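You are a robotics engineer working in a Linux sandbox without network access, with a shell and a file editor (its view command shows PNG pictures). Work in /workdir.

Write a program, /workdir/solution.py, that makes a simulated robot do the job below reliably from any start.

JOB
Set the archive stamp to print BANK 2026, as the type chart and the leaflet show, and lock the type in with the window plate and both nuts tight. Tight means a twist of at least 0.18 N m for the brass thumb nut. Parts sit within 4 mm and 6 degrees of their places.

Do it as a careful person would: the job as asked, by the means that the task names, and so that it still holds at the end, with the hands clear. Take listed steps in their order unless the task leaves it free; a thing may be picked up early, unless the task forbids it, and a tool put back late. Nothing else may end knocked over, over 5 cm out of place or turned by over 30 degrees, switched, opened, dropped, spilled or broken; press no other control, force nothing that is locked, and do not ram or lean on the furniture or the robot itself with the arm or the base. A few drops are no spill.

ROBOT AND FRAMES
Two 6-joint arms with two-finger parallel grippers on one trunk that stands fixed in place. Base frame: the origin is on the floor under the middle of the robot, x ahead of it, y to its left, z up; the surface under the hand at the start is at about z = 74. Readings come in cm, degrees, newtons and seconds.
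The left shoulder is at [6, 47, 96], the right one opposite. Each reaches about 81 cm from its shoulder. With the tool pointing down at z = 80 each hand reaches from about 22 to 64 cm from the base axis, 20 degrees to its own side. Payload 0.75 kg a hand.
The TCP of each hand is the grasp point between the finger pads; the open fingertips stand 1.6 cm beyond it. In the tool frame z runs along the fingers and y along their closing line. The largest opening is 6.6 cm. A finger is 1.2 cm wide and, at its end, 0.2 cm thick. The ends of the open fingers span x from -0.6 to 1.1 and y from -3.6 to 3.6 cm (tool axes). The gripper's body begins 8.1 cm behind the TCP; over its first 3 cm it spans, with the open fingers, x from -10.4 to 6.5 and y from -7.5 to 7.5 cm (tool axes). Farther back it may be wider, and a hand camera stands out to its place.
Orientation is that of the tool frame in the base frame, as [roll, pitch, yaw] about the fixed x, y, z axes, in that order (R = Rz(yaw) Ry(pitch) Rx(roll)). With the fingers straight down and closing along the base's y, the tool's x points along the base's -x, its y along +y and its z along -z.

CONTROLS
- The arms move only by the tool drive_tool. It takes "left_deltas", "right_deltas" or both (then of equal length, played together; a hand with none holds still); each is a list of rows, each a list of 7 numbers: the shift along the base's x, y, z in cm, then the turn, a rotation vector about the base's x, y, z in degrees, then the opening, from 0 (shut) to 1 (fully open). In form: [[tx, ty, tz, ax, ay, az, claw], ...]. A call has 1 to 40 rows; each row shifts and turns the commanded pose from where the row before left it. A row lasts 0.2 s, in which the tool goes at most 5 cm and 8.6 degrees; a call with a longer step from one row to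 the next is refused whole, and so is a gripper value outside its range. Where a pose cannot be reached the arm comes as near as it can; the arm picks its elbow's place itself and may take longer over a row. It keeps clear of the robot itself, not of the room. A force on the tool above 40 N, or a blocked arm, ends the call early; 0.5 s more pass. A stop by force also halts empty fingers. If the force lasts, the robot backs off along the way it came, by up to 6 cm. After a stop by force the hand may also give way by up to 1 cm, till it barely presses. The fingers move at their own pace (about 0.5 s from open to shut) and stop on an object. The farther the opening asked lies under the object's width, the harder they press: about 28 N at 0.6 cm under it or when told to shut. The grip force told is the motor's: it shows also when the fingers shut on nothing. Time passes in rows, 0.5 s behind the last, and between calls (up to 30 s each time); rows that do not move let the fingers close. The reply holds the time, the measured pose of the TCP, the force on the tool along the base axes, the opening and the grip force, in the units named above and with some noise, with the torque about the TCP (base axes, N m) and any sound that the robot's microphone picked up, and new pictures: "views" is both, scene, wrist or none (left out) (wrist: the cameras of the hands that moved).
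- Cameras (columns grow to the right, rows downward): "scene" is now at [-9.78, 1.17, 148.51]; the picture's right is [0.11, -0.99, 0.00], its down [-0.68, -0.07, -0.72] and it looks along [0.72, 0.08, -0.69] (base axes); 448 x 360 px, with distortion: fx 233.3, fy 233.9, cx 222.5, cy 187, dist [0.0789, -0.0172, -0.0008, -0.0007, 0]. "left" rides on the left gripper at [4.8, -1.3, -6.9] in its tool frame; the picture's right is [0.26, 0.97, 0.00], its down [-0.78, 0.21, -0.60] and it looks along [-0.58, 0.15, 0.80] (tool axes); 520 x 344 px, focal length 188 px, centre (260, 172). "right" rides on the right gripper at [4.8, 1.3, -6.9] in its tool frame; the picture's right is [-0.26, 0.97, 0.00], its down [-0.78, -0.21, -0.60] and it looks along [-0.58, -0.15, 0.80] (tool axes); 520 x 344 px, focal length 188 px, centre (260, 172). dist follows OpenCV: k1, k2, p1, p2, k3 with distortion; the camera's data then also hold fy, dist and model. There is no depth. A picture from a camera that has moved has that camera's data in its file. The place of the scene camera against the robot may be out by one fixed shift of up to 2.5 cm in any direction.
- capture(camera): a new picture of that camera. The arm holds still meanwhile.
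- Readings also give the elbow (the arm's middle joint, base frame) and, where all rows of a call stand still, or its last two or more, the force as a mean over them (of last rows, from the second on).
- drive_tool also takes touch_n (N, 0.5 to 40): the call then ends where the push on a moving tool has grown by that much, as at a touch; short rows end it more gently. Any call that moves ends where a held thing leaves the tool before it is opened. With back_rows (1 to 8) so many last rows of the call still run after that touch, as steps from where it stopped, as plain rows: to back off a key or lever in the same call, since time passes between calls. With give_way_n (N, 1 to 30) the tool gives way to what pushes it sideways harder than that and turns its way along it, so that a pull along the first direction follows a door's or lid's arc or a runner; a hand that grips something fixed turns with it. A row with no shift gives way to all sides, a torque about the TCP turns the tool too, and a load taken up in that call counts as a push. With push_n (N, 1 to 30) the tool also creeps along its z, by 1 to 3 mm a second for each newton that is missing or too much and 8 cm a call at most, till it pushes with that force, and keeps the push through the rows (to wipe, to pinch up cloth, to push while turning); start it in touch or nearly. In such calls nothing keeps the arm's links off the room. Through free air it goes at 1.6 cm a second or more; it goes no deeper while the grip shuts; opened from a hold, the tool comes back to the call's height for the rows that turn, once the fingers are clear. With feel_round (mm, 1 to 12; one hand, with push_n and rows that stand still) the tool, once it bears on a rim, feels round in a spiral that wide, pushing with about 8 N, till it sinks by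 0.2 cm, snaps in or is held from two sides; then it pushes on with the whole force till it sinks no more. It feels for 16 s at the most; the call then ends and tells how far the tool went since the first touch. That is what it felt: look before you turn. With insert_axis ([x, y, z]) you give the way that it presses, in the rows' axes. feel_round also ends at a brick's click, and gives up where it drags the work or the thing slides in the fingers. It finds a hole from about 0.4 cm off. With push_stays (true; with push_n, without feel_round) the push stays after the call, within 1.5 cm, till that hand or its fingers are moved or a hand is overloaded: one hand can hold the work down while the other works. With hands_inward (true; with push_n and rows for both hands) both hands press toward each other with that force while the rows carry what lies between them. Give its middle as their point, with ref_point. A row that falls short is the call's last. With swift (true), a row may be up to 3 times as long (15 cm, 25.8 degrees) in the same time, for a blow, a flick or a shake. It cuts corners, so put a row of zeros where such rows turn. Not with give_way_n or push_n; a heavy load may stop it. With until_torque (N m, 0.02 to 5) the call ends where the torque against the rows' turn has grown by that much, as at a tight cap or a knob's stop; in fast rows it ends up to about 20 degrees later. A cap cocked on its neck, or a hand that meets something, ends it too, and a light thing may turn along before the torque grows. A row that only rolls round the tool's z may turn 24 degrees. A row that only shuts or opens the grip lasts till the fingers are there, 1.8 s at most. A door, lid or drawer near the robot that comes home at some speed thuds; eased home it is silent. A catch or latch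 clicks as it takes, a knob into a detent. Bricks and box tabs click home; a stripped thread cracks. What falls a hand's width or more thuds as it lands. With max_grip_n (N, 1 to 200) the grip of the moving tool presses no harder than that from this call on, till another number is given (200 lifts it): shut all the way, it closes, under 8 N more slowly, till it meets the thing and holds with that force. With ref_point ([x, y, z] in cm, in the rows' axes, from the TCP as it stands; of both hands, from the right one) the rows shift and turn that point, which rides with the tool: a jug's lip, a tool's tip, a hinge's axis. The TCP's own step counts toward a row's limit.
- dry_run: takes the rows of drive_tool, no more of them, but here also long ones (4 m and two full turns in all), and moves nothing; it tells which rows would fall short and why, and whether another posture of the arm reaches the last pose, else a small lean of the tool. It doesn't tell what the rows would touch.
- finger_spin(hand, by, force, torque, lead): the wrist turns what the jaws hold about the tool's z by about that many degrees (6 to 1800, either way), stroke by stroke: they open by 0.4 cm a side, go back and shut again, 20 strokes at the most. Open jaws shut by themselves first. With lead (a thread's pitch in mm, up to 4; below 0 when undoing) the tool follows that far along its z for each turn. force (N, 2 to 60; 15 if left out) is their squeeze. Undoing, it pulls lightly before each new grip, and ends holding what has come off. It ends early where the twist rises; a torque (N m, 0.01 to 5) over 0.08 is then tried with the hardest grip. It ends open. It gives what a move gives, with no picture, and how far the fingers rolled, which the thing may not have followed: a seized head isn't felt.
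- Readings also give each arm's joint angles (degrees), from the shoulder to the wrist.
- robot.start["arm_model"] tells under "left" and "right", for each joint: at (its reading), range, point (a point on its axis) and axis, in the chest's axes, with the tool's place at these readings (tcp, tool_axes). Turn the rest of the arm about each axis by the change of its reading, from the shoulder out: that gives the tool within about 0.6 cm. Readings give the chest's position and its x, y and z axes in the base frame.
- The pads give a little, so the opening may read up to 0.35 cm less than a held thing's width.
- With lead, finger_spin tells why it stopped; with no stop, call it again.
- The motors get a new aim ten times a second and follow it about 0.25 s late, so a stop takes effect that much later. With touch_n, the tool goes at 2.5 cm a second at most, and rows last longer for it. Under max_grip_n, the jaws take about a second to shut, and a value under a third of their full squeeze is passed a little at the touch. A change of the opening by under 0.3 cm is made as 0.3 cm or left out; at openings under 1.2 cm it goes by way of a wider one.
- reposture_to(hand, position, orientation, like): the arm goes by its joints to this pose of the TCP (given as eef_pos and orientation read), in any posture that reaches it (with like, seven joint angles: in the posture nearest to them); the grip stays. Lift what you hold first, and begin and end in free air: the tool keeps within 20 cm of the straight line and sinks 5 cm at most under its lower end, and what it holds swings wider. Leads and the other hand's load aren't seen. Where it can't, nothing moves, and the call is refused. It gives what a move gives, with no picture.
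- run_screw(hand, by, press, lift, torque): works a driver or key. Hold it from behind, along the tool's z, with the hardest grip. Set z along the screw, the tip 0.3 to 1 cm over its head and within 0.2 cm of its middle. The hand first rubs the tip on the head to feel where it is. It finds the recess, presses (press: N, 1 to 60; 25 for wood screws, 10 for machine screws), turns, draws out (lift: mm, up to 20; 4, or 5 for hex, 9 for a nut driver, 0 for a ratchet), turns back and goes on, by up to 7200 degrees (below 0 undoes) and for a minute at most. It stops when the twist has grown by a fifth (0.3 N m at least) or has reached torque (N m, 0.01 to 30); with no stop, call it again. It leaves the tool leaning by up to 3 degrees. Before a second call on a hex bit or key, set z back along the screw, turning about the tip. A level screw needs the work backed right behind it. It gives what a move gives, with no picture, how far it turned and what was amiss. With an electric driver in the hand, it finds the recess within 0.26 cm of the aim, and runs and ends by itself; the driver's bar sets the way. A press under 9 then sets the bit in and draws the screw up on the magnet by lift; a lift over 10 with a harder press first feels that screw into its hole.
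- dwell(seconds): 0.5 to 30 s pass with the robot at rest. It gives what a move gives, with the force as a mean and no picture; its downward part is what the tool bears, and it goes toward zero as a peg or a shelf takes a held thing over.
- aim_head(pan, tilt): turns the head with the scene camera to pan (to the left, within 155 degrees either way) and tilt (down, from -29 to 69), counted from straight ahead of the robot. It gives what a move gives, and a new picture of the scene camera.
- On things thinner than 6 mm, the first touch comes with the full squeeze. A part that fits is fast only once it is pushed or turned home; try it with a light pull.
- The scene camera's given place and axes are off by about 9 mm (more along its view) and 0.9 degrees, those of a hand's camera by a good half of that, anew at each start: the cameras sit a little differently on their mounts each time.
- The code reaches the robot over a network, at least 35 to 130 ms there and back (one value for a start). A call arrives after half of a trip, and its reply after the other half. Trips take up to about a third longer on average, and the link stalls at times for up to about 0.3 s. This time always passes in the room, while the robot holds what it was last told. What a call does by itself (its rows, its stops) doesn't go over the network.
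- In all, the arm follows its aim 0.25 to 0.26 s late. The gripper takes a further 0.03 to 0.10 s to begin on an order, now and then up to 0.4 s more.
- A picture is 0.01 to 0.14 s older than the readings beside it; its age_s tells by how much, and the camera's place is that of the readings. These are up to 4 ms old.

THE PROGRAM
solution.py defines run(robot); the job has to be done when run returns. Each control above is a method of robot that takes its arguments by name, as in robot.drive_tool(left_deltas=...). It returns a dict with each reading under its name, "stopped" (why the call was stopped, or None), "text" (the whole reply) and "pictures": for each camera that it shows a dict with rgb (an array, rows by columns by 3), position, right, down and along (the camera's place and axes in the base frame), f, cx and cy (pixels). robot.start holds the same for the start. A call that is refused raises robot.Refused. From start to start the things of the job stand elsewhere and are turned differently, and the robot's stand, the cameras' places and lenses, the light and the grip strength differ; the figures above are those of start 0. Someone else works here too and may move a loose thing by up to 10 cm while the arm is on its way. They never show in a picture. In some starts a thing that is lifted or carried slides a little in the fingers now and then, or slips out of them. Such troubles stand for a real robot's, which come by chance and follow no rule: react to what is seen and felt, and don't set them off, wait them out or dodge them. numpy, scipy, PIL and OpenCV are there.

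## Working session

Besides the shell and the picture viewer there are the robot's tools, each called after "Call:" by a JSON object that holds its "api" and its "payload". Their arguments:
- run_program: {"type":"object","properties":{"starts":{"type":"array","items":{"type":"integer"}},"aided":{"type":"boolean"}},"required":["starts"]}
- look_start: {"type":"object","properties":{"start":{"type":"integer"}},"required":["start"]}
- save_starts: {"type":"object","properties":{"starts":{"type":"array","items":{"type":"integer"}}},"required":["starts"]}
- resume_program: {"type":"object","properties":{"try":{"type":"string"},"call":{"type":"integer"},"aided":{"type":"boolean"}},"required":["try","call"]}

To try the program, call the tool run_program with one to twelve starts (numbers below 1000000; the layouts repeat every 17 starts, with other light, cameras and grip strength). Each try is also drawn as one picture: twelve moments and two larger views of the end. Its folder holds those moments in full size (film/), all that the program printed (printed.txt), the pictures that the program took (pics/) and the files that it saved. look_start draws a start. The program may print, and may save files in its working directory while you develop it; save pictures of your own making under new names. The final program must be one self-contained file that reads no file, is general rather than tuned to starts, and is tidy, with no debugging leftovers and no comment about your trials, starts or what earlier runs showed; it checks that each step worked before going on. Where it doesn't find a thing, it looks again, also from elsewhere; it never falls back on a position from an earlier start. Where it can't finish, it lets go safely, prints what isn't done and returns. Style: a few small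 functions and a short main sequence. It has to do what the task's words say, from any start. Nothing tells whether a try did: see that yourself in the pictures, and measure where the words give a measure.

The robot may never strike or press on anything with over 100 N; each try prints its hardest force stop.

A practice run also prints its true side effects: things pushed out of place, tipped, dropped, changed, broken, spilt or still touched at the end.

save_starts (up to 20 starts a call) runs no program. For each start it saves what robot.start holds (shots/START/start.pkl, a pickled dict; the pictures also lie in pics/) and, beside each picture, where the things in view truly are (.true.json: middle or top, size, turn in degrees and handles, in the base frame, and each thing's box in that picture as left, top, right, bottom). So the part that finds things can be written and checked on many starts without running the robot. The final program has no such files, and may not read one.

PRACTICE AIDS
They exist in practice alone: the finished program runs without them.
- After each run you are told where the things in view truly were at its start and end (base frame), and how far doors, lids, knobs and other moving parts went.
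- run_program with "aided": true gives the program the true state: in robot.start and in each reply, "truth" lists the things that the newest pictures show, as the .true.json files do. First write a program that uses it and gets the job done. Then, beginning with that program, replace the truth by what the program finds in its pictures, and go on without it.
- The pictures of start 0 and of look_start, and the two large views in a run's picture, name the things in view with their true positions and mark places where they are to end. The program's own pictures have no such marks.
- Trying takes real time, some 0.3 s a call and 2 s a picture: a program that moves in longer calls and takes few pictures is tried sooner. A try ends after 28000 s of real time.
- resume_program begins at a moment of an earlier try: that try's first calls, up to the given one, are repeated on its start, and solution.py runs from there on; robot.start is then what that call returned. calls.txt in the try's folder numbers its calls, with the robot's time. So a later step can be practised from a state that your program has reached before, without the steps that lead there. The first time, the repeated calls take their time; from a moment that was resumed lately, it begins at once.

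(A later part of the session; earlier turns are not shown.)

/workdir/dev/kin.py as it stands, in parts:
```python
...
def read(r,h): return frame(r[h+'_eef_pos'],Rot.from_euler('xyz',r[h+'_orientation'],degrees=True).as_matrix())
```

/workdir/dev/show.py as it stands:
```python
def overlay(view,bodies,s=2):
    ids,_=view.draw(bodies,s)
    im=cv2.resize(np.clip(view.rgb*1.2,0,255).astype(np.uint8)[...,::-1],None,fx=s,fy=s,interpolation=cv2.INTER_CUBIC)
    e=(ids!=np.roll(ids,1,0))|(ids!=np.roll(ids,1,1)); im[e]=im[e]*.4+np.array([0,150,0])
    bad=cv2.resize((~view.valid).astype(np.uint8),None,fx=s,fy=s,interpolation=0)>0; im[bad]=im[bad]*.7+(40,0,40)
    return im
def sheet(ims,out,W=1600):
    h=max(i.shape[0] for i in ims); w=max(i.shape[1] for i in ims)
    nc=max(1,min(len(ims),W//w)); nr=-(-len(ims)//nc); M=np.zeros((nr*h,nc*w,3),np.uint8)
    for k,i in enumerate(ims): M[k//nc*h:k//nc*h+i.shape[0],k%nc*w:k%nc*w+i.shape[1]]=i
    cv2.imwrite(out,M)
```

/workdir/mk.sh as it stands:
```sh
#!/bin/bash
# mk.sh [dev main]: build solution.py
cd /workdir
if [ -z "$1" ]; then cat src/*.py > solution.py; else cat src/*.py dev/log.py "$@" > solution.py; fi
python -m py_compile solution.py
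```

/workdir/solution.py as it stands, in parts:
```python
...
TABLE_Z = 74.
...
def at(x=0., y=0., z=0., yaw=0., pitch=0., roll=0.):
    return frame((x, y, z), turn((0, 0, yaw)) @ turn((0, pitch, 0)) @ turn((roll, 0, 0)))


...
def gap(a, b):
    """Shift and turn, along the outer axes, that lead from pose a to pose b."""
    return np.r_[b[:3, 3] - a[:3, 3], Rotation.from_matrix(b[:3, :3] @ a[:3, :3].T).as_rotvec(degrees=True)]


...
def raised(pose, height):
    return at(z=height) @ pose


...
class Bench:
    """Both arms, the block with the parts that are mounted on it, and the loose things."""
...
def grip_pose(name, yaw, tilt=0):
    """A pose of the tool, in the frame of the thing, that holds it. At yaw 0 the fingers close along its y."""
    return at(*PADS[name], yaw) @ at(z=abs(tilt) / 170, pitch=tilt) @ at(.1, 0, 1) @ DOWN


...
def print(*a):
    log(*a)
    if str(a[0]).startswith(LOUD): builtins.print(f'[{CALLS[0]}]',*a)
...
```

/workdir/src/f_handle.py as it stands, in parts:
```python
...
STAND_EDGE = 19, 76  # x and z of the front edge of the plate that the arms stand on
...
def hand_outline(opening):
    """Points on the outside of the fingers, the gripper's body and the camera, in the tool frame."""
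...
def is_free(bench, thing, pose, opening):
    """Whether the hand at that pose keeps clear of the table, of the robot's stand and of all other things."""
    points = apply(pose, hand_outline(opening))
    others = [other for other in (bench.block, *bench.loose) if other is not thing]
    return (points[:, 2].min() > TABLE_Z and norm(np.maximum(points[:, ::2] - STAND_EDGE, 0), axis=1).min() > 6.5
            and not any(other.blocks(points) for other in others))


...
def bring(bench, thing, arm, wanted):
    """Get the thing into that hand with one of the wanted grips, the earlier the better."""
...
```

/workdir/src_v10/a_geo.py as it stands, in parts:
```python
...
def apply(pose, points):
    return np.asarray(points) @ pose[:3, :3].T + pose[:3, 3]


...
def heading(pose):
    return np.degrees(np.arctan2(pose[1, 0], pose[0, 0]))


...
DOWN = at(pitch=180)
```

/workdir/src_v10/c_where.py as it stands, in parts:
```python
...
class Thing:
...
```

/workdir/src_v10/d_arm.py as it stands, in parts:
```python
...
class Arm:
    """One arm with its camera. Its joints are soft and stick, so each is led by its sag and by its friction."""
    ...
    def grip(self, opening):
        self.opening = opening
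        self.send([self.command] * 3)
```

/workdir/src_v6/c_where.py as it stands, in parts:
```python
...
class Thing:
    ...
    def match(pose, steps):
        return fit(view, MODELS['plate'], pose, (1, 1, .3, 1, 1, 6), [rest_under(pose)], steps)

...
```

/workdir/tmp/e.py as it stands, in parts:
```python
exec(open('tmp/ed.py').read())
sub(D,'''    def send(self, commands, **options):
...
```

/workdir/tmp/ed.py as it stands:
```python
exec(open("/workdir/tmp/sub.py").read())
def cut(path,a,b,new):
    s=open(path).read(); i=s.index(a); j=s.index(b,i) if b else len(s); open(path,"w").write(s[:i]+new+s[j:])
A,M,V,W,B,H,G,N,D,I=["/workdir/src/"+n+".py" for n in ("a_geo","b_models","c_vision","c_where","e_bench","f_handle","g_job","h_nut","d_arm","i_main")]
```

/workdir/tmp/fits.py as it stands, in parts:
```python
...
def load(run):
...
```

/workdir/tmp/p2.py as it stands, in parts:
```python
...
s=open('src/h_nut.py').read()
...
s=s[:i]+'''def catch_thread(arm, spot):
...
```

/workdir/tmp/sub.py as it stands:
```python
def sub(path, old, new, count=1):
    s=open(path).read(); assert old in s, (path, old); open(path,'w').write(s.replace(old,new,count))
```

```bash
cd /workdir && ./mk.sh && cp solution.py tmp/final_081.py && md5sum solution.py && awk 'length>135' solution.py | wc -l; grep -c "print(" solution.py; grep -n "itertools" solution.py | head -3
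```

```text
1b2a93d8c460bfd1e3062a7cb8414fdd  solution.py
0
2
2:import itertools
920:    body = [(-5, -8.1), (2, -8.1), *itertools.product((-10.4, 6.5), (-8.1, -10, -12))]
```

Call:
{"api": "run_program", "payload": {"starts": [135,136,137,138,139,140]}}

```text
start 135: the program ran to its end; ended at 1250 s after 660 calls; force stops 0; side effects: none; picture: runs/081_start135/film.png
truly, at the start (base frame, cm): letter b type middle [44.1, 41.6, 75.3], turned -95.0 degrees; letter a type middle [37.5, -2.5, 75.3], turned -85.0 degrees; letter n type middle [33.3, 42.7, 75.3], turned -121.0 degrees; letter k type middle [49.9, -21.8, 75.3], turned -102.0 degrees; type spacer middle [38.1, 31.8, 75.0], turned -86.0 degrees; figure two type middle [34.0, -10.3, 75.3], turned -114.0 degrees; figure nought type middle [49.3, 33.7, 75.3], turned -61.0 degrees; figure two type middle [48.6, 45.1, 75.3], turned -83.0 degrees; figure six type middle [43.8, -14.3, 75.3], turned -120.0 degrees; window plate middle [57.7, 32.9, 75.5], turned -85.0 degrees; brass thumb nut middle [60.2, -9.2, 74.5], turned 65.0 degrees; brass thumb nut middle [60.9, -16.5, 74.5], turned 113.0 degrees; stamp block middle [45.0, 10.0, 76.6], turned -90.0 degrees; figure five type middle [43.0, 36.5, 75.3], turned -86.0 degrees; letter x type middle [49.0, -16.5, 75.3], turned -97.0 degrees; plate rest middle [57.7, 32.9, 74.6], turned -85.0 degrees
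truly, at the end (base frame, cm): letter b type middle [44.9, 3.3, 78.3], turned -90.0 degrees; letter a type middle [44.9, 5.2, 78.3], turned -90.0 degrees; letter n type middle [44.9, 7.1, 78.3], turned -90.0 degrees; letter k type middle [44.9, 8.9, 78.3], turned -90.0 degrees; figure two type middle [44.9, 14.8, 78.3], turned -90.0 degrees; figure two type middle [44.9, 11.6, 78.3], turned -90.0 degrees; figure six type middle [44.9, 16.4, 78.3], turned -90.0 degrees; window plate middle [44.9, 9.9, 78.0], turned -90.0 degrees; brass thumb nut middle [44.9, 21.2, 78.7], turned -19.0 degrees; brass thumb nut middle [44.9, -1.4, 78.7], turned -161.0 degrees; figure five type middle [43.0, 36.5, 75.3], turned -86.0 degrees; plate rest middle [57.7, 32.9, 74.6], turned -85.0 degrees; letter x type middle [49.0, -16.5, 75.3], turned -97.0 degrees; stamp block middle [44.9, 9.9, 76.6], turned -90.0 degrees
Trouble: 2 is no longer where it was.
The stamp is set and locked.

start 136: the program ran to its end; ended at 642 s after 418 calls; force stops 0; side effects: none; picture: runs/081_start136/film.png
truly, at the start (base frame, cm): letter b type middle [50.2, 38.0, 75.3], turned -105.0 degrees; letter a type middle [35.6, -12.0, 75.3], turned -72.0 degrees; letter n type middle [33.2, 39.6, 75.3], turned -97.0 degrees; letter k type middle [38.4, -25.5, 75.3], turned -108.0 degrees; type spacer middle [44.0, 31.1, 75.0], turned -105.0 degrees; figure two type middle [41.5, -15.4, 75.3], turned -112.0 degrees; figure nought type middle [49.8, 29.3, 75.3], turned -77.0 degrees; figure two type middle [47.7, 42.9, 75.3], turned -87.0 degrees; figure six type middle [48.4, -9.8, 75.3], turned -120.0 degrees; window plate middle [60.1, 26.7, 75.5], turned -104.0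 degrees; brass thumb nut middle [54.2, -1.8, 74.5], turned 66.0 degrees; brass thumb nut middle [56.4, -18.4, 74.5], turned 114.0 degrees; figure five type middle [43.0, 36.5, 75.3], turned -86.0 degrees; stamp block middle [45.0, 10.0, 76.6], turned -90.0 degrees; letter x type middle [49.0, -16.5, 75.3], turned -97.0 degrees; plate rest middle [60.1, 26.7, 74.6], turned -104.0 degrees
truly, at the end (base frame, cm): letter b type middle [45.0, 3.3, 78.3], turned -90.0 degrees; letter a type middle [45.0, 5.2, 78.3], turned -90.0 degrees; letter n type middle [23.9, 40.3, 75.3], turned -92.0 degrees; letter k type middle [38.4, -25.5, 75.3], turned -108.0 degrees; type spacer middle [44.0, 31.1, 75.0], turned -105.0 degrees; figure two type middle [41.5, -15.4, 75.3], turned -112.0 degrees; figure nought type middle [49.8, 29.3, 75.3], turned -77.0 degrees; figure two type middle [47.7, 42.9, 75.3], turned -87.0 degrees; figure six type middle [48.4, -9.8, 75.3], turned -120.0 degrees; window plate middle [60.1, 26.7, 75.5], turned -104.0 degrees; brass thumb nut middle [54.2, -1.8, 74.5], turned 66.0 degrees; brass thumb nut middle [56.4, -18.4, 74.5], turned 114.0 degrees; figure five type middle [43.0, 36.5, 75.3], turned -86.0 degrees; plate rest middle [60.1, 26.7, 74.6], turned -104.0 degrees; letter x type middle [49.0, -16.5, 75.3], turned -97.0 degrees; stamp block middle [45.0, 9.9, 76.6], turned -90.0 degrees
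Trouble: N is no longer where it was.
Trouble: N is out of reach.
Trouble: N is out of reach.
Trouble: N is out of reach.
Trouble: N is out of reach.
Trouble: N is out of reach.
Trouble: N is out of reach.
Trouble: N is out of reach.
Not done: setting N, setting K, setting spacer, setting 2, setting 0, setting 2, setting 6, the plate, the left nut, the right nut, checking the left nut again, checking the right nut again.

start 137: the program ran to its end; ended at 1150 s after 617 calls; force stops 0; side effects: none; picture: runs/081_start137/film.png
truly, at the start (base frame, cm): letter b type middle [47.7, 35.8, 75.3], turned -91.0 degrees; letter a type middle [33.2, -3.8, 75.3], turned -100.0 degrees; letter n type middle [48.7, 46.7, 75.3], turned -67.0 degrees; letter k type middle [56.9, -23.4, 75.3], turned -55.0 degrees; type spacer middle [44.8, 31.9, 75.0], turned -102.0 degrees; figure two type middle [55.4, -3.1, 75.3], turned -77.0 degrees; figure nought type middle [37.2, 25.3, 75.3], turned -75.0 degrees; figure two type middle [42.4, 47.1, 75.3], turned -81.0 degrees; figure six type middle [41.2, -12.6, 75.3], turned -79.0 degrees; window plate middle [56.0, 35.7, 75.5], turned -89.0 degrees; brass thumb nut middle [60.6, 1.9, 74.5], turned 121.0 degrees; brass thumb nut middle [57.7, -12.1, 74.5], turned 94.0 degrees; figure five type middle [43.0, 36.5, 75.3], turned -86.0 degrees; stamp block middle [45.0, 10.0, 76.6], turned -90.0 degrees; letter x type middle [49.0, -16.5, 75.3], turned -97.0 degrees; plate rest middle [56.0, 35.7, 74.6], turned -89.0 degrees
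truly, at the end (base frame, cm): letter b type middle [45.0, 3.5, 78.3], turned -90.0 degrees; letter a type middle [45.0, 5.3, 78.3], turned -90.0 degrees; letter n type middle [45.0, 7.2, 78.3], turned -90.0 degrees; letter k type middle [45.0, 9.1, 78.3], turned -90.0 degrees; figure two type middle [45.0, 14.9, 78.3], turned -90.0 degrees; figure nought type middle [45.0, 13.3, 78.3], turned -90.0 degrees; figure two type middle [45.0, 11.7, 78.3], turned -90.0 degrees; figure six type middle [45.0, 16.5, 78.3], turned -90.0 degrees; window plate middle [45.0, 10.1, 78.0], turned -90.0 degrees; brass thumb nut middle [45.1, 21.4, 78.7], turned 111.0 degrees; brass thumb nut middle [45.1, -1.2, 78.7], turned 106.0 degrees; figure five type middle [43.0, 36.5, 75.3], turned -86.0 degrees; plate rest middle [56.0, 35.7, 74.6], turned -89.0 degrees; letter x type middle [49.0, -16.5, 75.3], turned -97.0 degrees; stamp block middle [45.1, 10.1, 76.6], turned -90.0 degrees
The stamp is set and locked.

start 138: the program ran to its end; ended at 1108 s after 605 calls; force stops 0; side effects: none; picture: runs/081_start138/film.png
truly, at the start (base frame, cm): letter b type middle [37.7, 28.3, 75.3], turned -84.0 degrees; letter a type middle [35.1, -1.1, 75.3], turned -104.0 degrees; letter n type middle [35.6, 38.7, 75.3], turned -67.0 degrees; letter k type middle [54.4, -25.7, 75.3], turned -101.0 degrees; type spacer middle [31.3, 29.4, 75.0], turned -105.0 degrees; figure two type middle [35.2, -17.1, 75.3], turned -87.0 degrees; figure nought type middle [36.8, 20.6, 75.3], turned -120.0 degrees; figure two type middle [50.9, 41.2, 75.3], turned -96.0 degrees; figure six type middle [38.4, -9.1, 75.3], turned -63.0 degrees; window plate middle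 [57.8, 29.5, 75.5], turned -86.0 degrees; brass thumb nut middle [63.5, -6.5, 74.5], turned 121.0 degrees; brass thumb nut middle [57.4, -7.9, 74.5], turned 121.0 degrees; stamp block middle [45.0, 10.0, 76.6], turned -90.0 degrees; letter x type middle [49.0, -16.5, 75.3], turned -97.0 degrees; figure five type middle [43.0, 36.5, 75.3], turned -86.0 degrees; plate rest middle [57.8, 29.5, 74.6], turned -86.0 degrees
truly, at the end (base frame, cm): letter a type middle [45.0, 5.2, 78.3], turned -90.0 degrees; letter k type middle [45.0, 8.9, 78.3], turned -90.0 degrees; figure two type middle [45.0, 14.8, 78.3], turned -90.0 degrees; figure nought type middle [45.0, 13.2, 78.3], turned -90.0 degrees; figure two type middle [45.0, 11.6, 78.3], turned -90.0 degrees; figure six type middle [45.0, 16.4, 78.3], turned -90.0 degrees; window plate middle [45.0, 9.9, 78.0], turned -90.0 degrees; brass thumb nut middle [45.0, -1.4, 78.7], turned 121.0 degrees; brass thumb nut middle [45.0, 21.2, 78.7], turned 36.0 degrees; figure five type middle [43.0, 36.5, 75.3], turned -86.0 degrees; plate rest middle [57.8, 29.5, 74.6], turned -86.0 degrees; letter x type middle [49.0, -16.5, 75.3], turned -97.0 degrees; stamp block middle [45.0, 9.9, 76.6], turned -90.0 degrees
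The stamp is set and locked.

start 139: the program ran to its end; ended at 1305 s after 719 calls; force stops 0; side effects: none; picture: runs/081_start139/film.png
truly, at the start (base frame, cm): letter b type middle [48.1, 34.7, 75.3], turned -90.0 degrees; letter a type middle [31.5, -10.4, 75.3], turned -131.0 degrees; letter n type middle [38.9, 45.2, 75.3], turned -106.0 degrees; letter k type middle [61.0, -9.7, 75.3], turned -129.0 degrees; type spacer middle [52.4, 25.4, 75.0], turned -114.0 degrees; figure two type middle [42.2, -19.2, 75.3], turned -93.0 degrees; figure nought type middle [36.5, 26.4, 75.3], turned -108.0 degrees; figure two type middle [45.7, 41.0, 75.3], turned -108.0 degrees; figure six type middle [35.9, -0.7, 75.3], turned -98.0 degrees; window plate middle [59.9, 25.0, 75.5], turned -84.0 degrees; brass thumb nut middle [55.6, -4.7, 74.5], turned 80.0 degrees; brass thumb nut middle [62.4, -22.4, 74.5], turned 55.0 degrees; stamp block middle [45.0, 10.0, 76.6], turned -90.0 degrees; figure five type middle [43.0, 36.5, 75.3], turned -86.0 degrees; letter x type middle [49.0, -16.5, 75.3], turned -97.0 degrees; plate rest middle [59.9, 25.0, 74.6], turned -84.0 degrees
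truly, at the end (base frame, cm): letter b type middle [44.9, 3.4, 78.3], turned -90.0 degrees; letter a type middle [44.9, 5.2, 78.3], turned -90.0 degrees; letter n type middle [45.0, 7.1, 78.3], turned -90.0 degrees; letter k type middle [45.0, 9.0, 78.3], turned -90.0 degrees; type spacer middle [45.0, 10.4, 78.0], turned -90.0 degrees; figure two type middle [45.0, 14.8, 78.3], turned -90.0 degrees; figure nought type middle [45.0, 13.3, 78.3], turned -90.0 degrees; figure two type middle [45.0, 11.7, 78.3], turned -90.0 degrees; figure six type middle [45.0, 16.4, 78.3], turned -90.0 degrees; window plate middle [45.0, 10.0, 78.0], turned -90.0 degrees; brass thumb nut middle [45.1, 21.3, 78.7], turned 1.0 degrees; brass thumb nut middle [44.9, -1.3, 78.7], turned 68.0 degrees; figure five type middle [43.0, 36.5, 75.3], turned -86.0 degrees; letter x type middle [49.0, -16.5, 75.3], turned -97.0 degrees; plate rest middle [59.9, 25.0, 74.6], turned -84.0 degrees; stamp block middle [45.0, 10.0, 76.6], turned -90.0 degrees
Trouble: B is no longer where it was.
Trouble: K is no longer where it was.
Trouble: 6 is no longer where it was.
The stamp is set and locked.

start 140: the program ran to its end; ended at 1177 s after 602 calls; force stops 0; side effects: none; picture: runs/081_start140/film.png
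truly, at the start (base frame, cm): letter b type middle [37.3, 27.4, 75.3], turned -61.0 degrees; letter a type middle [35.0, -12.7, 75.3], turned -122.0 degrees; letter n type middle [30.8, 43.6, 75.3], turned -87.0 degrees; letter k type middle [40.1, -12.0, 75.3], turned -94.0 degrees; type spacer middle [30.4, 20.7, 75.0], turned -122.0 degrees; figure two type middle [56.4, -4.0, 75.3], turned -111.0 degrees; figure nought type middle [53.3, 21.3, 75.3], turned -91.0 degrees; figure two type middle [51.6, 36.3, 75.3], turned -60.0 degrees; figure six type middle [54.1, -10.1, 75.3], turned -101.0 degrees; window plate middle [60.1, 33.9, 75.5], turned -91.0 degrees; brass thumb nut middle [61.6, -5.4, 74.5], turned 65.0 degrees; brass thumb nut middle [58.3, -17.9, 74.5], turned 117.0 degrees; stamp block middle [45.0, 10.0, 76.6], turned -90.0 degrees; letter x type middle [49.0, -16.5, 75.3], turned -97.0 degrees; figure five type middle [43.0, 36.5, 75.3], turned -86.0 degrees; plate rest middle [60.1, 33.9, 74.6], turned -91.0 degrees
truly, at the end (base frame, cm): letter b type middle [45.0, 3.4, 78.3], turned -90.0 degrees; letter a type middle [45.0, 5.2, 78.3], turned -90.0 degrees; letter n type middle [45.0, 7.1, 78.3], turned -90.0 degrees; letter k type middle [45.0, 8.9, 78.3], turned -90.0 degrees; figure two type middle [45.1, 14.8, 78.3], turned -90.0 degrees; figure nought type middle [45.1, 13.2, 78.3], turned -90.0 degrees; figure two type middle [45.0, 11.6, 78.3], turned -90.0 degrees; figure six type middle [45.1, 16.4, 78.3], turned -90.0 degrees; window plate middle [45.0, 10.0, 78.0], turned -90.0 degrees; brass thumb nut middle [45.1, 21.3, 78.7], turned -21.0 degrees; brass thumb nut middle [45.0, -1.3, 78.7], turned 123.0 degrees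; figure five type middle [43.0, 36.5, 75.3], turned -86.0 degrees; plate rest middle [60.1, 33.9, 74.6], turned -91.0 degrees; letter x type middle [49.0, -16.5, 75.3], turned -97.0 degrees; stamp block middle [45.0, 10.0, 76.6], turned -90.0 degrees
The stamp is set and locked.
```

```bash
cd /workdir && python - <<'E'
import cv2,numpy as np,glob,json
fs=sorted(glob.glob('runs/081_start136/pics/*_left.png'))
sel=[]
for f in fs:
    j=json.load(open(f[:-3]+'json'))
    if j['position'][0]<27 and j['position'][1]>32: sel.append(f); print(f[-12:],j['position'],j['along'])
ims=[cv2.resize(cv2.imread(f),None,fx=1.4,fy=1.4) for f in (sel[0],sel[1],sel[2],sel[3])]
cv2.imwrite('tmp/v.png',np.vstack([np.hstack(ims[:2]),np.hstack(ims[2:])]))
E
ls runs/081_start136/film; sed -n 1,12p src/c_where.py; grep -n "def mosaic" -A22 src/c_where.py | cut -d- -f2-;  grep -n "def spots" -A26 src/c_where.py | cut -d- -f2-
```

```text
031_left.png [22.3, 39.52, 94.95] [0.5822, 0.1578, -0.7976]
159_left.png [19.47, 41.51, 96.89] [0.5894, 0.191, -0.7849]
207_left.png [19.55, 35.65, 93.85] [0.5813, 0.1913, -0.7908]
254_left.png [22.51, 38.54, 95.6] [0.5878, 0.1868, -0.7872]
301_left.png [19.56, 41.38, 96.93] [0.5882, 0.1905, -0.786]
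348_left.png [19.69, 35.49, 93.79] [0.5812, 0.1948, -0.7901]
394_left.png [22.52, 38.65, 95.54] [0.584, 0.1888, -0.7895]
440_left.png [19.58, 41.46, 96.89] [0.5875, 0.191, -0.7863]
00_0s.png
01_24s.png
02_45s.png
03_78s.png
04_113s.png
05_149s.png
06_204s.png
07_267s.png
08_335s.png
09_424s.png
10_523s.png
11_642s.png


# ---------------------------------------------------------------- finding the things on the table

MIDDLE = np.array([45, 10, TABLE_Z + 1.5])  # of the part of the table that the hands can reach
LOOSE = (1.5, 1.5, .4, 2, 2, 15)  # how far a thing's guessed pose may be off
SEEN, FOUND = .45, .6  # the least score of a match that counts, where a thing is expected and where it is not


class Thing:
    def __init__(self, name, pose, score=0.):
        self.name, self.pose, self.score, self.model = name, pose, score, MODELS[name]
46:def mosaic(views):
    """One view of the table from far above; each place comes from the camera that stood most nearly over it."""
    total, weights = 0, 1e-6
    for view in views:
        top = view.overhead(MIDDLE, 55, 4)
        weight = (top.valid * blur(np.float32(top.valid), 2) ** 8 / norm(top.rays(), axis=2) ** 10)[..., None]
        total, weights = total + top.rgb * weight, weights + weight
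    return View(np.float32(total / weights), weights[..., 0] > 1e-4, at(*MIDDLE + (0, 0, 1000), roll=180), (4000, 220, 220))


def warmth(rgb):
    return (rgb[..., 0] - rgb[..., 2]) / (rgb[..., 0] + rgb[..., 2] + 20)


def spots(top):
    """Small patches in the mosaic that are less blue than the table round them: their places, and the likely kind."""
    warm = warmth(np.where(top.valid[..., None], top.rgb, np.float32(TABLE)))
    ground = cv2.morphologyEx(warm, cv2.MORPH_OPEN, np.ones((23, 23)))
    peaks, places = blur(warm - ground, 2.5), apply(top.pose, top.rays() * 1000)
    for v, u in zip(*np.nonzero((peaks == grow(peaks, 13)) & (peaks > .03) & (ground < -.07) & (places[..., 0] < 76))):
        r, g, b = cv2.getRectSubPix(top.rgb, (7, 7), (int(u), int(v))).mean((0, 1))
        yield places[v, u], 'spacer' if peaks[v, u] < .17 else 'nut' if g - b > .4 * (r - b) else 'type'

60:def spots(top):
    """Small patches in the mosaic that are less blue than the table round them: their places, and the likely kind."""
    warm = warmth(np.where(top.valid[..., None], top.rgb, np.float32(TABLE)))
    ground = cv2.morphologyEx(warm, cv2.MORPH_OPEN, np.ones((23, 23)))
    peaks, places = blur(warm - ground, 2.5), apply(top.pose, top.rays() * 1000)
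    for v, u in zip(*np.nonzero((peaks == grow(peaks, 13)) & (peaks > .03) & (ground < -.07) & (places[..., 0] < 76))):
        r, g, b = cv2.getRectSubPix(top.rgb, (7, 7), (int(u), int(v))).mean((0, 1))
        yield places[v, u], 'spacer' if peaks[v, u] < .17 else 'nut' if g - b > .4 * (r - b) else 'type'


def read_face(view, pose):
    """The glyph that best matches the face of a type, and how well."""
    x, y = np.mgrid[-1.1:1.11:.1, -.9:.91:.1]
    face = view.sample(apply(pose, np.dstack([x, y, np.full_like(x, 2.6)])))[0][..., 1]
    signs = {name: blur(np.float32(glyph_picture(name)), 8)[10:191:10, 30:171:10] for name in STROKES}
    return max((cv2.matchTemplate(face, sign, cv2.TM_CCOEFF_NORMED).max(), name) for name, sign in signs.items())


def without_glints(view, kind):
    """The knurls of a nut on its rim mirror the lamp."""
    glints = (view.rgb[..., :1] > 155) & (kind == 'nut on its rim')
    return View(np.where(glints, np.float32(BRASS), view.rgb), view.valid, view.pose, view.lens)


def recognise(view, kind, place, yaws=(), reach=1.5):
    """The small part of that kind that best explains the view near a place."""
    yaws = [0] if kind == 'nut' else yaws or (range(-90, 90, 15) if kind == 'spacer' else range(0, 360, 15))
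```

View /workdir/tmp/v.png

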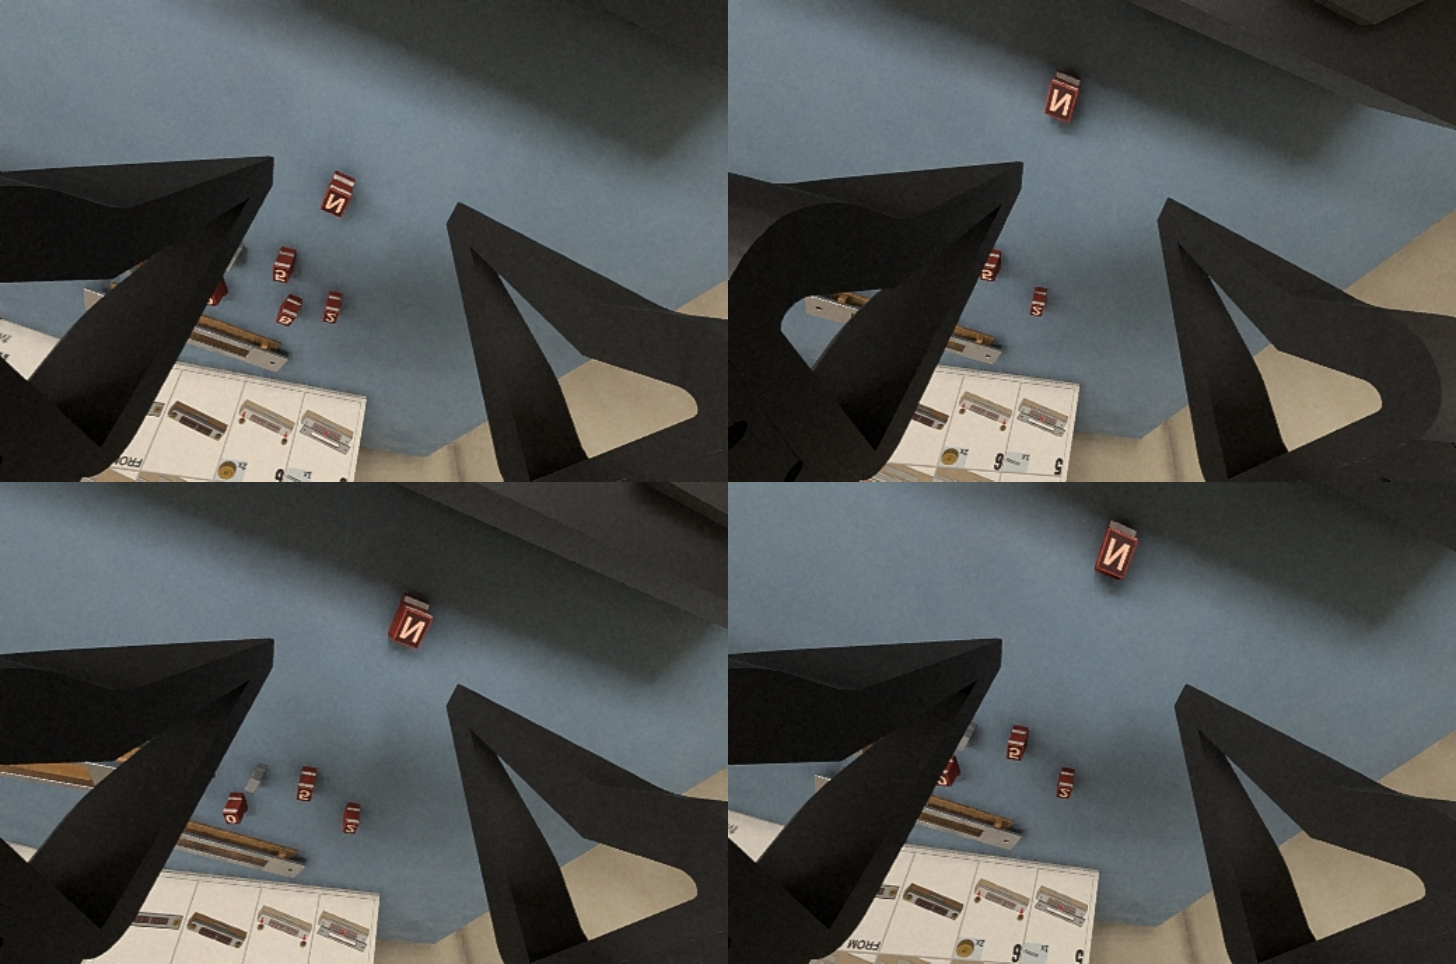

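```bash
cd /workdir && cat > dev/r5.py <<'E'
def run(robot):
    b=Bench.__new__(Bench); out=open('probe.txt','w'); shown=0
    arms={s:None for s in ('left','right')}
    r=robot.dwell(seconds=.5)
    for side,y in (('left',40),('left',20),('right',-8)):
        now=at(*r[side+'_eef_pos'],*r[side+'_orientation'][::-1])
        for yaw,tilt in ((0,0),(0,20),(0,-20),(0,-40),(0,40),(-90,0),(90,0)):
            line=[]
            for x in (21,23,25):
                tool=at(x,y,TABLE_Z)@grip_pose('N',yaw,tilt); up=raised(tool,10)
                rows=[[*gap(now,up),.55],[*gap(up,tool),.55]]
                try: d=robot.dry_run(**{side+'_deltas':rows}); t=d['text']
                except robot.Refused as e: t='REFUSED '+str(e)
                out.write(f'{side} {y} yaw {yaw} tilt {tilt} x {x}: {t}\n')
E
cat src/*.py dev/r5.py > solution.py; head -5 runs/081_start136/calls.txt
```

```text
1 0.9 s reposture_to
2 1.8 s reposture_to
3 4.2 s drive_tool
4 6.4 s drive_tool
5 6.4 s capture
```

Call:
{"api": "resume_program", "payload": {"try": "081_start136", "call": 2}}

```text
start 136: the program ran to its end; ended at 8 s after 64 calls; force stops 0; side effects: none; picture: runs/082_start136/film.png
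truly, at the start (base frame, cm): letter b type middle [50.2, 38.0, 75.3], turned -105.0 degrees; letter a type middle [35.6, -12.0, 75.3], turned -72.0 degrees; letter n type middle [33.2, 39.6, 75.3], turned -97.0 degrees; letter k type middle [38.4, -25.5, 75.3], turned -108.0 degrees; type spacer middle [44.0, 31.1, 75.0], turned -105.0 degrees; figure two type middle [41.5, -15.4, 75.3], turned -112.0 degrees; figure nought type middle [49.8, 29.3, 75.3], turned -77.0 degrees; figure two type middle [47.7, 42.9, 75.3], turned -87.0 degrees; figure six type middle [48.4, -9.8, 75.3], turned -120.0 degrees; window plate middle [60.1, 26.7, 75.5], turned -104.0 degrees; brass thumb nut middle [54.2, -1.8, 74.5], turned 66.0 degrees; brass thumb nut middle [56.4, -18.4, 74.5], turned 114.0 degrees; figure five type middle [43.0, 36.5, 75.3], turned -86.0 degrees; stamp block middle [45.0, 10.0, 76.6], turned -90.0 degrees; letter x type middle [49.0, -16.5, 75.3], turned -97.0 degrees; plate rest middle [60.1, 26.7, 74.6], turned -104.0 degrees
truly, at the end (base frame, cm): letter b type middle [50.2, 38.0, 75.3], turned -105.0 degrees; letter a type middle [35.6, -12.0, 75.3], turned -72.0 degrees; letter n type middle [33.2, 39.6, 75.3], turned -97.0 degrees; letter k type middle [38.4, -25.5, 75.3], turned -108.0 degrees; type spacer middle [44.0, 31.1, 75.0], turned -105.0 degrees; figure two type middle [41.5, -15.4, 75.3], turned -112.0 degrees; figure nought type middle [49.8, 29.3, 75.3], turned -77.0 degrees; figure two type middle [47.7, 42.9, 75.3], turned -87.0 degrees; figure six type middle [48.4, -9.8, 75.3], turned -120.0 degrees; window plate middle [60.1, 26.7, 75.5], turned -104.0 degrees; brass thumb nut middle [54.2, -1.8, 74.5], turned 66.0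 degrees; brass thumb nut middle [56.4, -18.4, 74.5], turned 114.0 degrees; figure five type middle [43.0, 36.5, 75.3], turned -86.0 degrees; stamp block middle [45.0, 10.0, 76.6], turned -90.0 degrees; letter x type middle [49.0, -16.5, 75.3], turned -97.0 degrees; plate rest middle [60.1, 26.7, 74.6], turned -104.0 degrees
```

```bash
cd /workdir && ./mk.sh; f=$(ls -d runs/082*); head -c 1500 $f/probe.txt; wc $f/probe.txt
```

```text
left 40 yaw 0 tilt 0 x 21: every row is in reach
left 40 yaw 0 tilt 0 x 23: every row is in reach
left 40 yaw 0 tilt 0 x 25: every row is in reach
left 40 yaw 0 tilt 20 x 21: every row is in reach
left 40 yaw 0 tilt 20 x 23: every row is in reach
left 40 yaw 0 tilt 20 x 25: every row is in reach
left 40 yaw 0 tilt -20 x 21: left hand would fall short: row 2 (row 2: the arm would meet the robot's body; short by 7.6 cm and 0.0 degrees; no clear posture reaches the last pose from here; it does with the tool turned by [0.0, 30.0, 0.0] degrees about the base axes)
left 40 yaw 0 tilt -20 x 23: left hand would fall short: row 2 (row 2: the arm would meet the robot's body; short by 5.0 cm and 0.0 degrees; no clear posture reaches the last pose from here; it does with the tool turned by [0.0, 30.0, 0.0] degrees about the base axes)
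left 40 yaw 0 tilt -20 x 25: left hand would fall short: row 2 (row 2: the arm would meet the robot's body; short by 2.0 cm and 0.0 degrees; no clear posture reaches the last pose from here; it does with the tool turned by [0.0, 15.0, 0.0] degrees about the base axes)
left 40 yaw 0 tilt -40 x 21: left hand would fall short: row 1, 2 (row 1: the arm would meet the robot's body; short by 1.1 cm and 2.0 degrees; no clear posture reaches the last pose from here)
left 40 yaw 0 tilt -40 x 23: left hand would fall short: row 1, 2 (row 1: the arm would meet the robot's body; short by 0.3 cm and 1.0 degrees; no clear posture reaches the last pose from here)
left 40   63 1856 8587 runs/082_start136/probe.txt
```

```bash
cd /workdir && python - <<'E'
import re,glob
import numpy as np
exec(''.join(open(f).read() for f in sorted(glob.glob('src/*.py'))))
for l in open('runs/082_start136/probe.txt'):
    m=re.match(r'(\w+) (-?\d+) yaw (-?\d+) tilt (-?\d+) x (\d+): (.*)',l); s,y,yaw,tilt,x,t=m.groups()
    tool=at(int(x),int(y),TABLE_Z)@grip_pose('N',int(yaw),int(tilt)); P=apply(tool,hand_outline(3.6))
    d=norm(np.maximum(P[:,::2]-STAND_EDGE,0),axis=1)
    r='ok' if t.startswith('every') else re.sub(r'.*?\((row \d): ([^;]*); short by ([\d.]+).*',r'\1 \2 \3',t)[:60]
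    print(s[0],y,yaw,tilt,x,'fingers %.1f body %.1f'%(d[:40].min(),d[40:].min()),r.replace("the arm would meet the robot's","MEET"))
E
```

```text
l 40 0 0 21 fingers 1.1 body 6.9 ok
l 40 0 0 23 fingers 3.0 body 6.9 ok
l 40 0 0 25 fingers 5.0 body 6.9 ok
l 40 0 20 21 fingers 1.2 body 9.1 ok
l 40 0 20 23 fingers 3.2 body 9.1 ok
l 40 0 20 25 fingers 5.2 body 9.2 ok
l 40 0 -20 21 fingers 0.9 body 4.1 row 2 MEET body 7.6
l 40 0 -20 23 fingers 2.5 body 4.1 row 2 MEET body 5.0
l 40 0 -20 25 fingers 4.1 body 4.1 row 2 MEET body 2.0
l 40 0 -40 21 fingers 0.5 body 0.7 row 1 MEET body 1.1
l 40 0 -40 23 fingers 1.6 body 0.7 row 1 MEET body 0.3
l 40 0 -40 25 fingers 2.8 body 0.7 row 2 MEET body 7.7
l 40 0 40 21 fingers 1.1 body 10.3 ok
l 40 0 40 23 fingers 3.1 body 10.6 ok
l 40 0 40 25 fingers 5.1 body 11.3 ok
l 40 -90 0 21 fingers 0.0 body 6.9 row 2 MEET body 9.1
l 40 -90 0 23 fingers 1.6 body 6.9 row 2 MEET body 4.3
l 40 -90 0 25 fingers 3.5 body 7.3 ok
l 40 90 0 21 fingers 0.0 body 6.9 row 2 MEET body 9.2
l 40 90 0 23 fingers 1.6 body 6.9 row 2 MEET body 4.7
l 40 90 0 25 fingers 3.5 body 7.3 ok
l 20 0 0 21 fingers 1.1 body 6.9 ok
l 20 0 0 23 fingers 3.0 body 6.9 ok
l 20 0 0 25 fingers 5.0 body 6.9 ok
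l 20 0 20 21 fingers 1.2 body 9.1 ok
l 20 0 20 23 fingers 3.2 body 9.1 ok
l 20 0 20 25 fingers 5.2 body 9.2 ok
l 20 0 -20 21 fingers 0.9 body 4.1 row 2 MEET body 3.9
l 20 0 -20 23 fingers 2.5 body 4.1 row 2 MEET body 2.0
l 20 0 -20 25 fingers 4.1 body 4.1 row 2 MEET body 2.0
l 20 0 -40 21 fingers 0.5 body 0.7 row 2 MEET body 5.9
l 20 0 -40 23 fingers 1.6 body 0.7 row 2 MEET body 5.0
l 20 0 -40 25 fingers 2.8 body 0.7 row 2 MEET body 5.0
l 20 0 40 21 fingers 1.1 body 10.3 ok
l 20 0 40 23 fingers 3.1 body 10.6 ok
l 20 0 40 25 fingers 5.1 body 11.3 ok
l 20 -90 0 21 fingers 0.0 body 6.9 row 2 MEET body 8.4
l 20 -90 0 23 fingers 1.6 body 6.9 row 2 MEET body 4.2
l 20 -90 0 25 fingers 3.5 body 7.3 ok
l 20 90 0 21 fingers 0.0 body 6.9 row 2 MEET body 8.4
l 20 90 0 23 fingers 1.6 body 6.9 row 2 MEET body 4.2
l 20 90 0 25 fingers 3.5 body 7.3 ok
r -8 0 0 21 fingers 1.1 body 6.9 ok
r -8 0 0 23 fingers 3.0 body 6.9 ok
r -8 0 0 25 fingers 5.0 body 6.9 ok
r -8 0 20 21 fingers 1.2 body 9.1 ok
r -8 0 20 23 fingers 3.2 body 9.1 ok
r -8 0 20 25 fingers 5.2 body 9.2 ok
r -8 0 -20 21 fingers 0.9 body 4.1 row 2 MEET body 3.7
r -8 0 -20 23 fingers 2.5 body 4.1 row 2 MEET body 1.9
r -8 0 -20 25 fingers 4.1 body 4.1 row 2 MEET body 1.9
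r -8 0 -40 21 fingers 0.5 body 0.7 row 2 MEET body 5.7
r -8 0 -40 23 fingers 1.6 body 0.7 row 2 MEET body 4.8
r -8 0 -40 25 fingers 2.8 body 0.7 row 2 MEET body 4.8
r -8 0 40 21 fingers 1.1 body 10.3 ok
r -8 0 40 23 fingers 3.1 body 10.6 ok
r -8 0 40 25 fingers 5.1 body 11.3 ok
r -8 -90 0 21 fingers 0.0 body 6.9 row 2 MEET body 8.2
r -8 -90 0 23 fingers 1.6 body 6.9 row 2 MEET body 3.9
r -8 -90 0 25 fingers 3.5 body 7.3 ok
r -8 90 0 21 fingers 0.0 body 6.9 row 2 MEET body 8.1
r -8 90 0 23 fingers 1.6 body 6.9 row 2 MEET body 3.9
r -8 90 0 25 fingers 3.5 body 7.3 ok
```

```bash
cd /workdir && python - <<'E'
exec(open('tmp/ed.py').read())
sub(H,'''    points = apply(pose, hand_outline(opening))
    others = [other for other in (bench.block, *bench.loose) if other is not thing]
    return (points[:, 2].min() > TABLE_Z and norm(np.maximum(points[:, ::2] - STAND_EDGE, 0), axis=1).min() > 6.5
''','''    outline = hand_outline(opening)
    points, margins = apply(pose, outline), np.minimum(2.5 - .7 * outline[:, 2], 6.5)  # the fingertips need the least
    others = [other for other in (bench.block, *bench.loose) if other is not thing]
    return (points[:, 2].min() > TABLE_Z and (norm(np.maximum(points[:, ::2] - STAND_EDGE, 0), axis=1) > margins).all()
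''')
E
./mk.sh; cat > tmp/t_reach.py <<'E'
import re,glob,pickle,time
import numpy as np
exec(''.join(open(f).read() for f in sorted(glob.glob('src/*.py'))))
class R: pass
r=R(); r.start=pickle.load(open(sorted(glob.glob('shots/*/start.pkl'))[0],'rb'))
Arm.aim=lambda s,c:None
b=Bench(r); b.block=Thing('block',at(45,10,74))
bad=0
for l in open('runs/082_start136/probe.txt'):
    s,y,yaw,tilt,x,t=re.match(r'(\w+) (-?\d+) yaw (-?\d+) tilt (-?\d+) x (\d+): (.*)',l).groups()
    if is_free(b,None,at(int(x),int(y),TABLE_Z)@grip_pose('N',int(yaw),int(tilt)),3.6) and not t.startswith('every'): bad+=1; print('allowed but short',l[:40])
print('bad',bad)
class Got(Exception): pass
def take(bench,arm,thing,grip): raise Got('%s%+d/%+d'%(arm.side[0],heading(grip@inv(DOWN)),np.degrees(np.arccos(-grip[2,2]))))
def put_down(*a): pass
for name,arm,wanted in (('N',b.left,[grip_pose('N',-90,-4)]),):
  for x in (21.5,22.5,24,26):
    out=[]
    for y in (-25,-8,10,28,40,50):
        th=Thing(name,at(x,y,74,(y*7)%60-30)); b.loose=[th]
        try: bring(b,th,arm,wanted)
        except Got as e: out.append(str(e))
        except Trouble as e: out.append('NO')
    print(name,x,out,flush=True)
E
timeout 300 python tmp/t_reach.py
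```

```text
bad 0
N 21.5 ['r-164/+40', 'r-164/+40', 'l-164/+28', 'l-164/+23', 'l-8/+36', 'l-15/+39']
N 22.5 ['r-172/+15', 'r-164/+12', 'l+0/+23', 'l+0/+20', 'l+0/+15', 'l+0/+23']
N 24 ['r+180/+3', 'r+180/+3', 'l+0/+3', 'l+0/+3', 'l+0/+3', 'l+0/+3']
N 26 ['r+89/+0', 'l-89/+3', 'l-89/+3', 'l-89/+3', 'l+0/+3', 'l+0/+3']
```

Call:
{"api": "run_program", "payload": {"starts": [136]}}

```text
start 136: the program ran to its end; ended at 1179 s after 629 calls; force stops 0; side effects: none; picture: runs/083_start136/film.png
truly, at the start (base frame, cm): letter b type middle [50.2, 38.0, 75.3], turned -105.0 degrees; letter a type middle [35.6, -12.0, 75.3], turned -72.0 degrees; letter n type middle [33.2, 39.6, 75.3], turned -97.0 degrees; letter k type middle [38.4, -25.5, 75.3], turned -108.0 degrees; type spacer middle [44.0, 31.1, 75.0], turned -105.0 degrees; figure two type middle [41.5, -15.4, 75.3], turned -112.0 degrees; figure nought type middle [49.8, 29.3, 75.3], turned -77.0 degrees; figure two type middle [47.7, 42.9, 75.3], turned -87.0 degrees; figure six type middle [48.4, -9.8, 75.3], turned -120.0 degrees; window plate middle [60.1, 26.7, 75.5], turned -104.0 degrees; brass thumb nut middle [54.2, -1.8, 74.5], turned 66.0 degrees; brass thumb nut middle [56.4, -18.4, 74.5], turned 114.0 degrees; figure five type middle [43.0, 36.5, 75.3], turned -86.0 degrees; stamp block middle [45.0, 10.0, 76.6], turned -90.0 degrees; letter x type middle [49.0, -16.5, 75.3], turned -97.0 degrees; plate rest middle [60.1, 26.7, 74.6], turned -104.0 degrees
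truly, at the end (base frame, cm): letter b type middle [44.9, 3.4, 78.3], turned -90.0 degrees; letter a type middle [44.9, 5.2, 78.3], turned -90.0 degrees; letter n type middle [44.9, 7.1, 78.3], turned -90.0 degrees; letter k type middle [44.9, 9.0, 78.3], turned -90.0 degrees; figure two type middle [45.0, 14.8, 78.3], turned -90.0 degrees; figure nought type middle [45.0, 13.2, 78.3], turned -90.0 degrees; figure two type middle [45.0, 11.7, 78.3], turned -90.0 degrees; figure six type middle [45.0, 16.4, 78.3], turned -90.0 degrees; window plate middle [45.0, 10.0, 78.0], turned -90.0 degrees; brass thumb nut middle [45.1, 21.3, 78.7], turned 51.0 degrees; brass thumb nut middle [44.9, -1.3, 78.7], turned 151.0 degrees; figure five type middle [43.0, 36.5, 75.3], turned -86.0 degrees; plate rest middle [60.1, 26.7, 74.6], turned -104.0 degrees; letter x type middle [49.0, -16.5, 75.3], turned -97.0 degrees; stamp block middle [45.0, 10.0, 76.6], turned -90.0 degrees
Trouble: N is no longer where it was.
The stamp is set and locked.
```

```bash
cd /workdir && cmp solution.py runs/083_start136/solution.py && cp solution.py tmp/final_083.py && md5sum solution.py
```

```text
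ff5622b5bb95177341c1745f4e459312  solution.py
```

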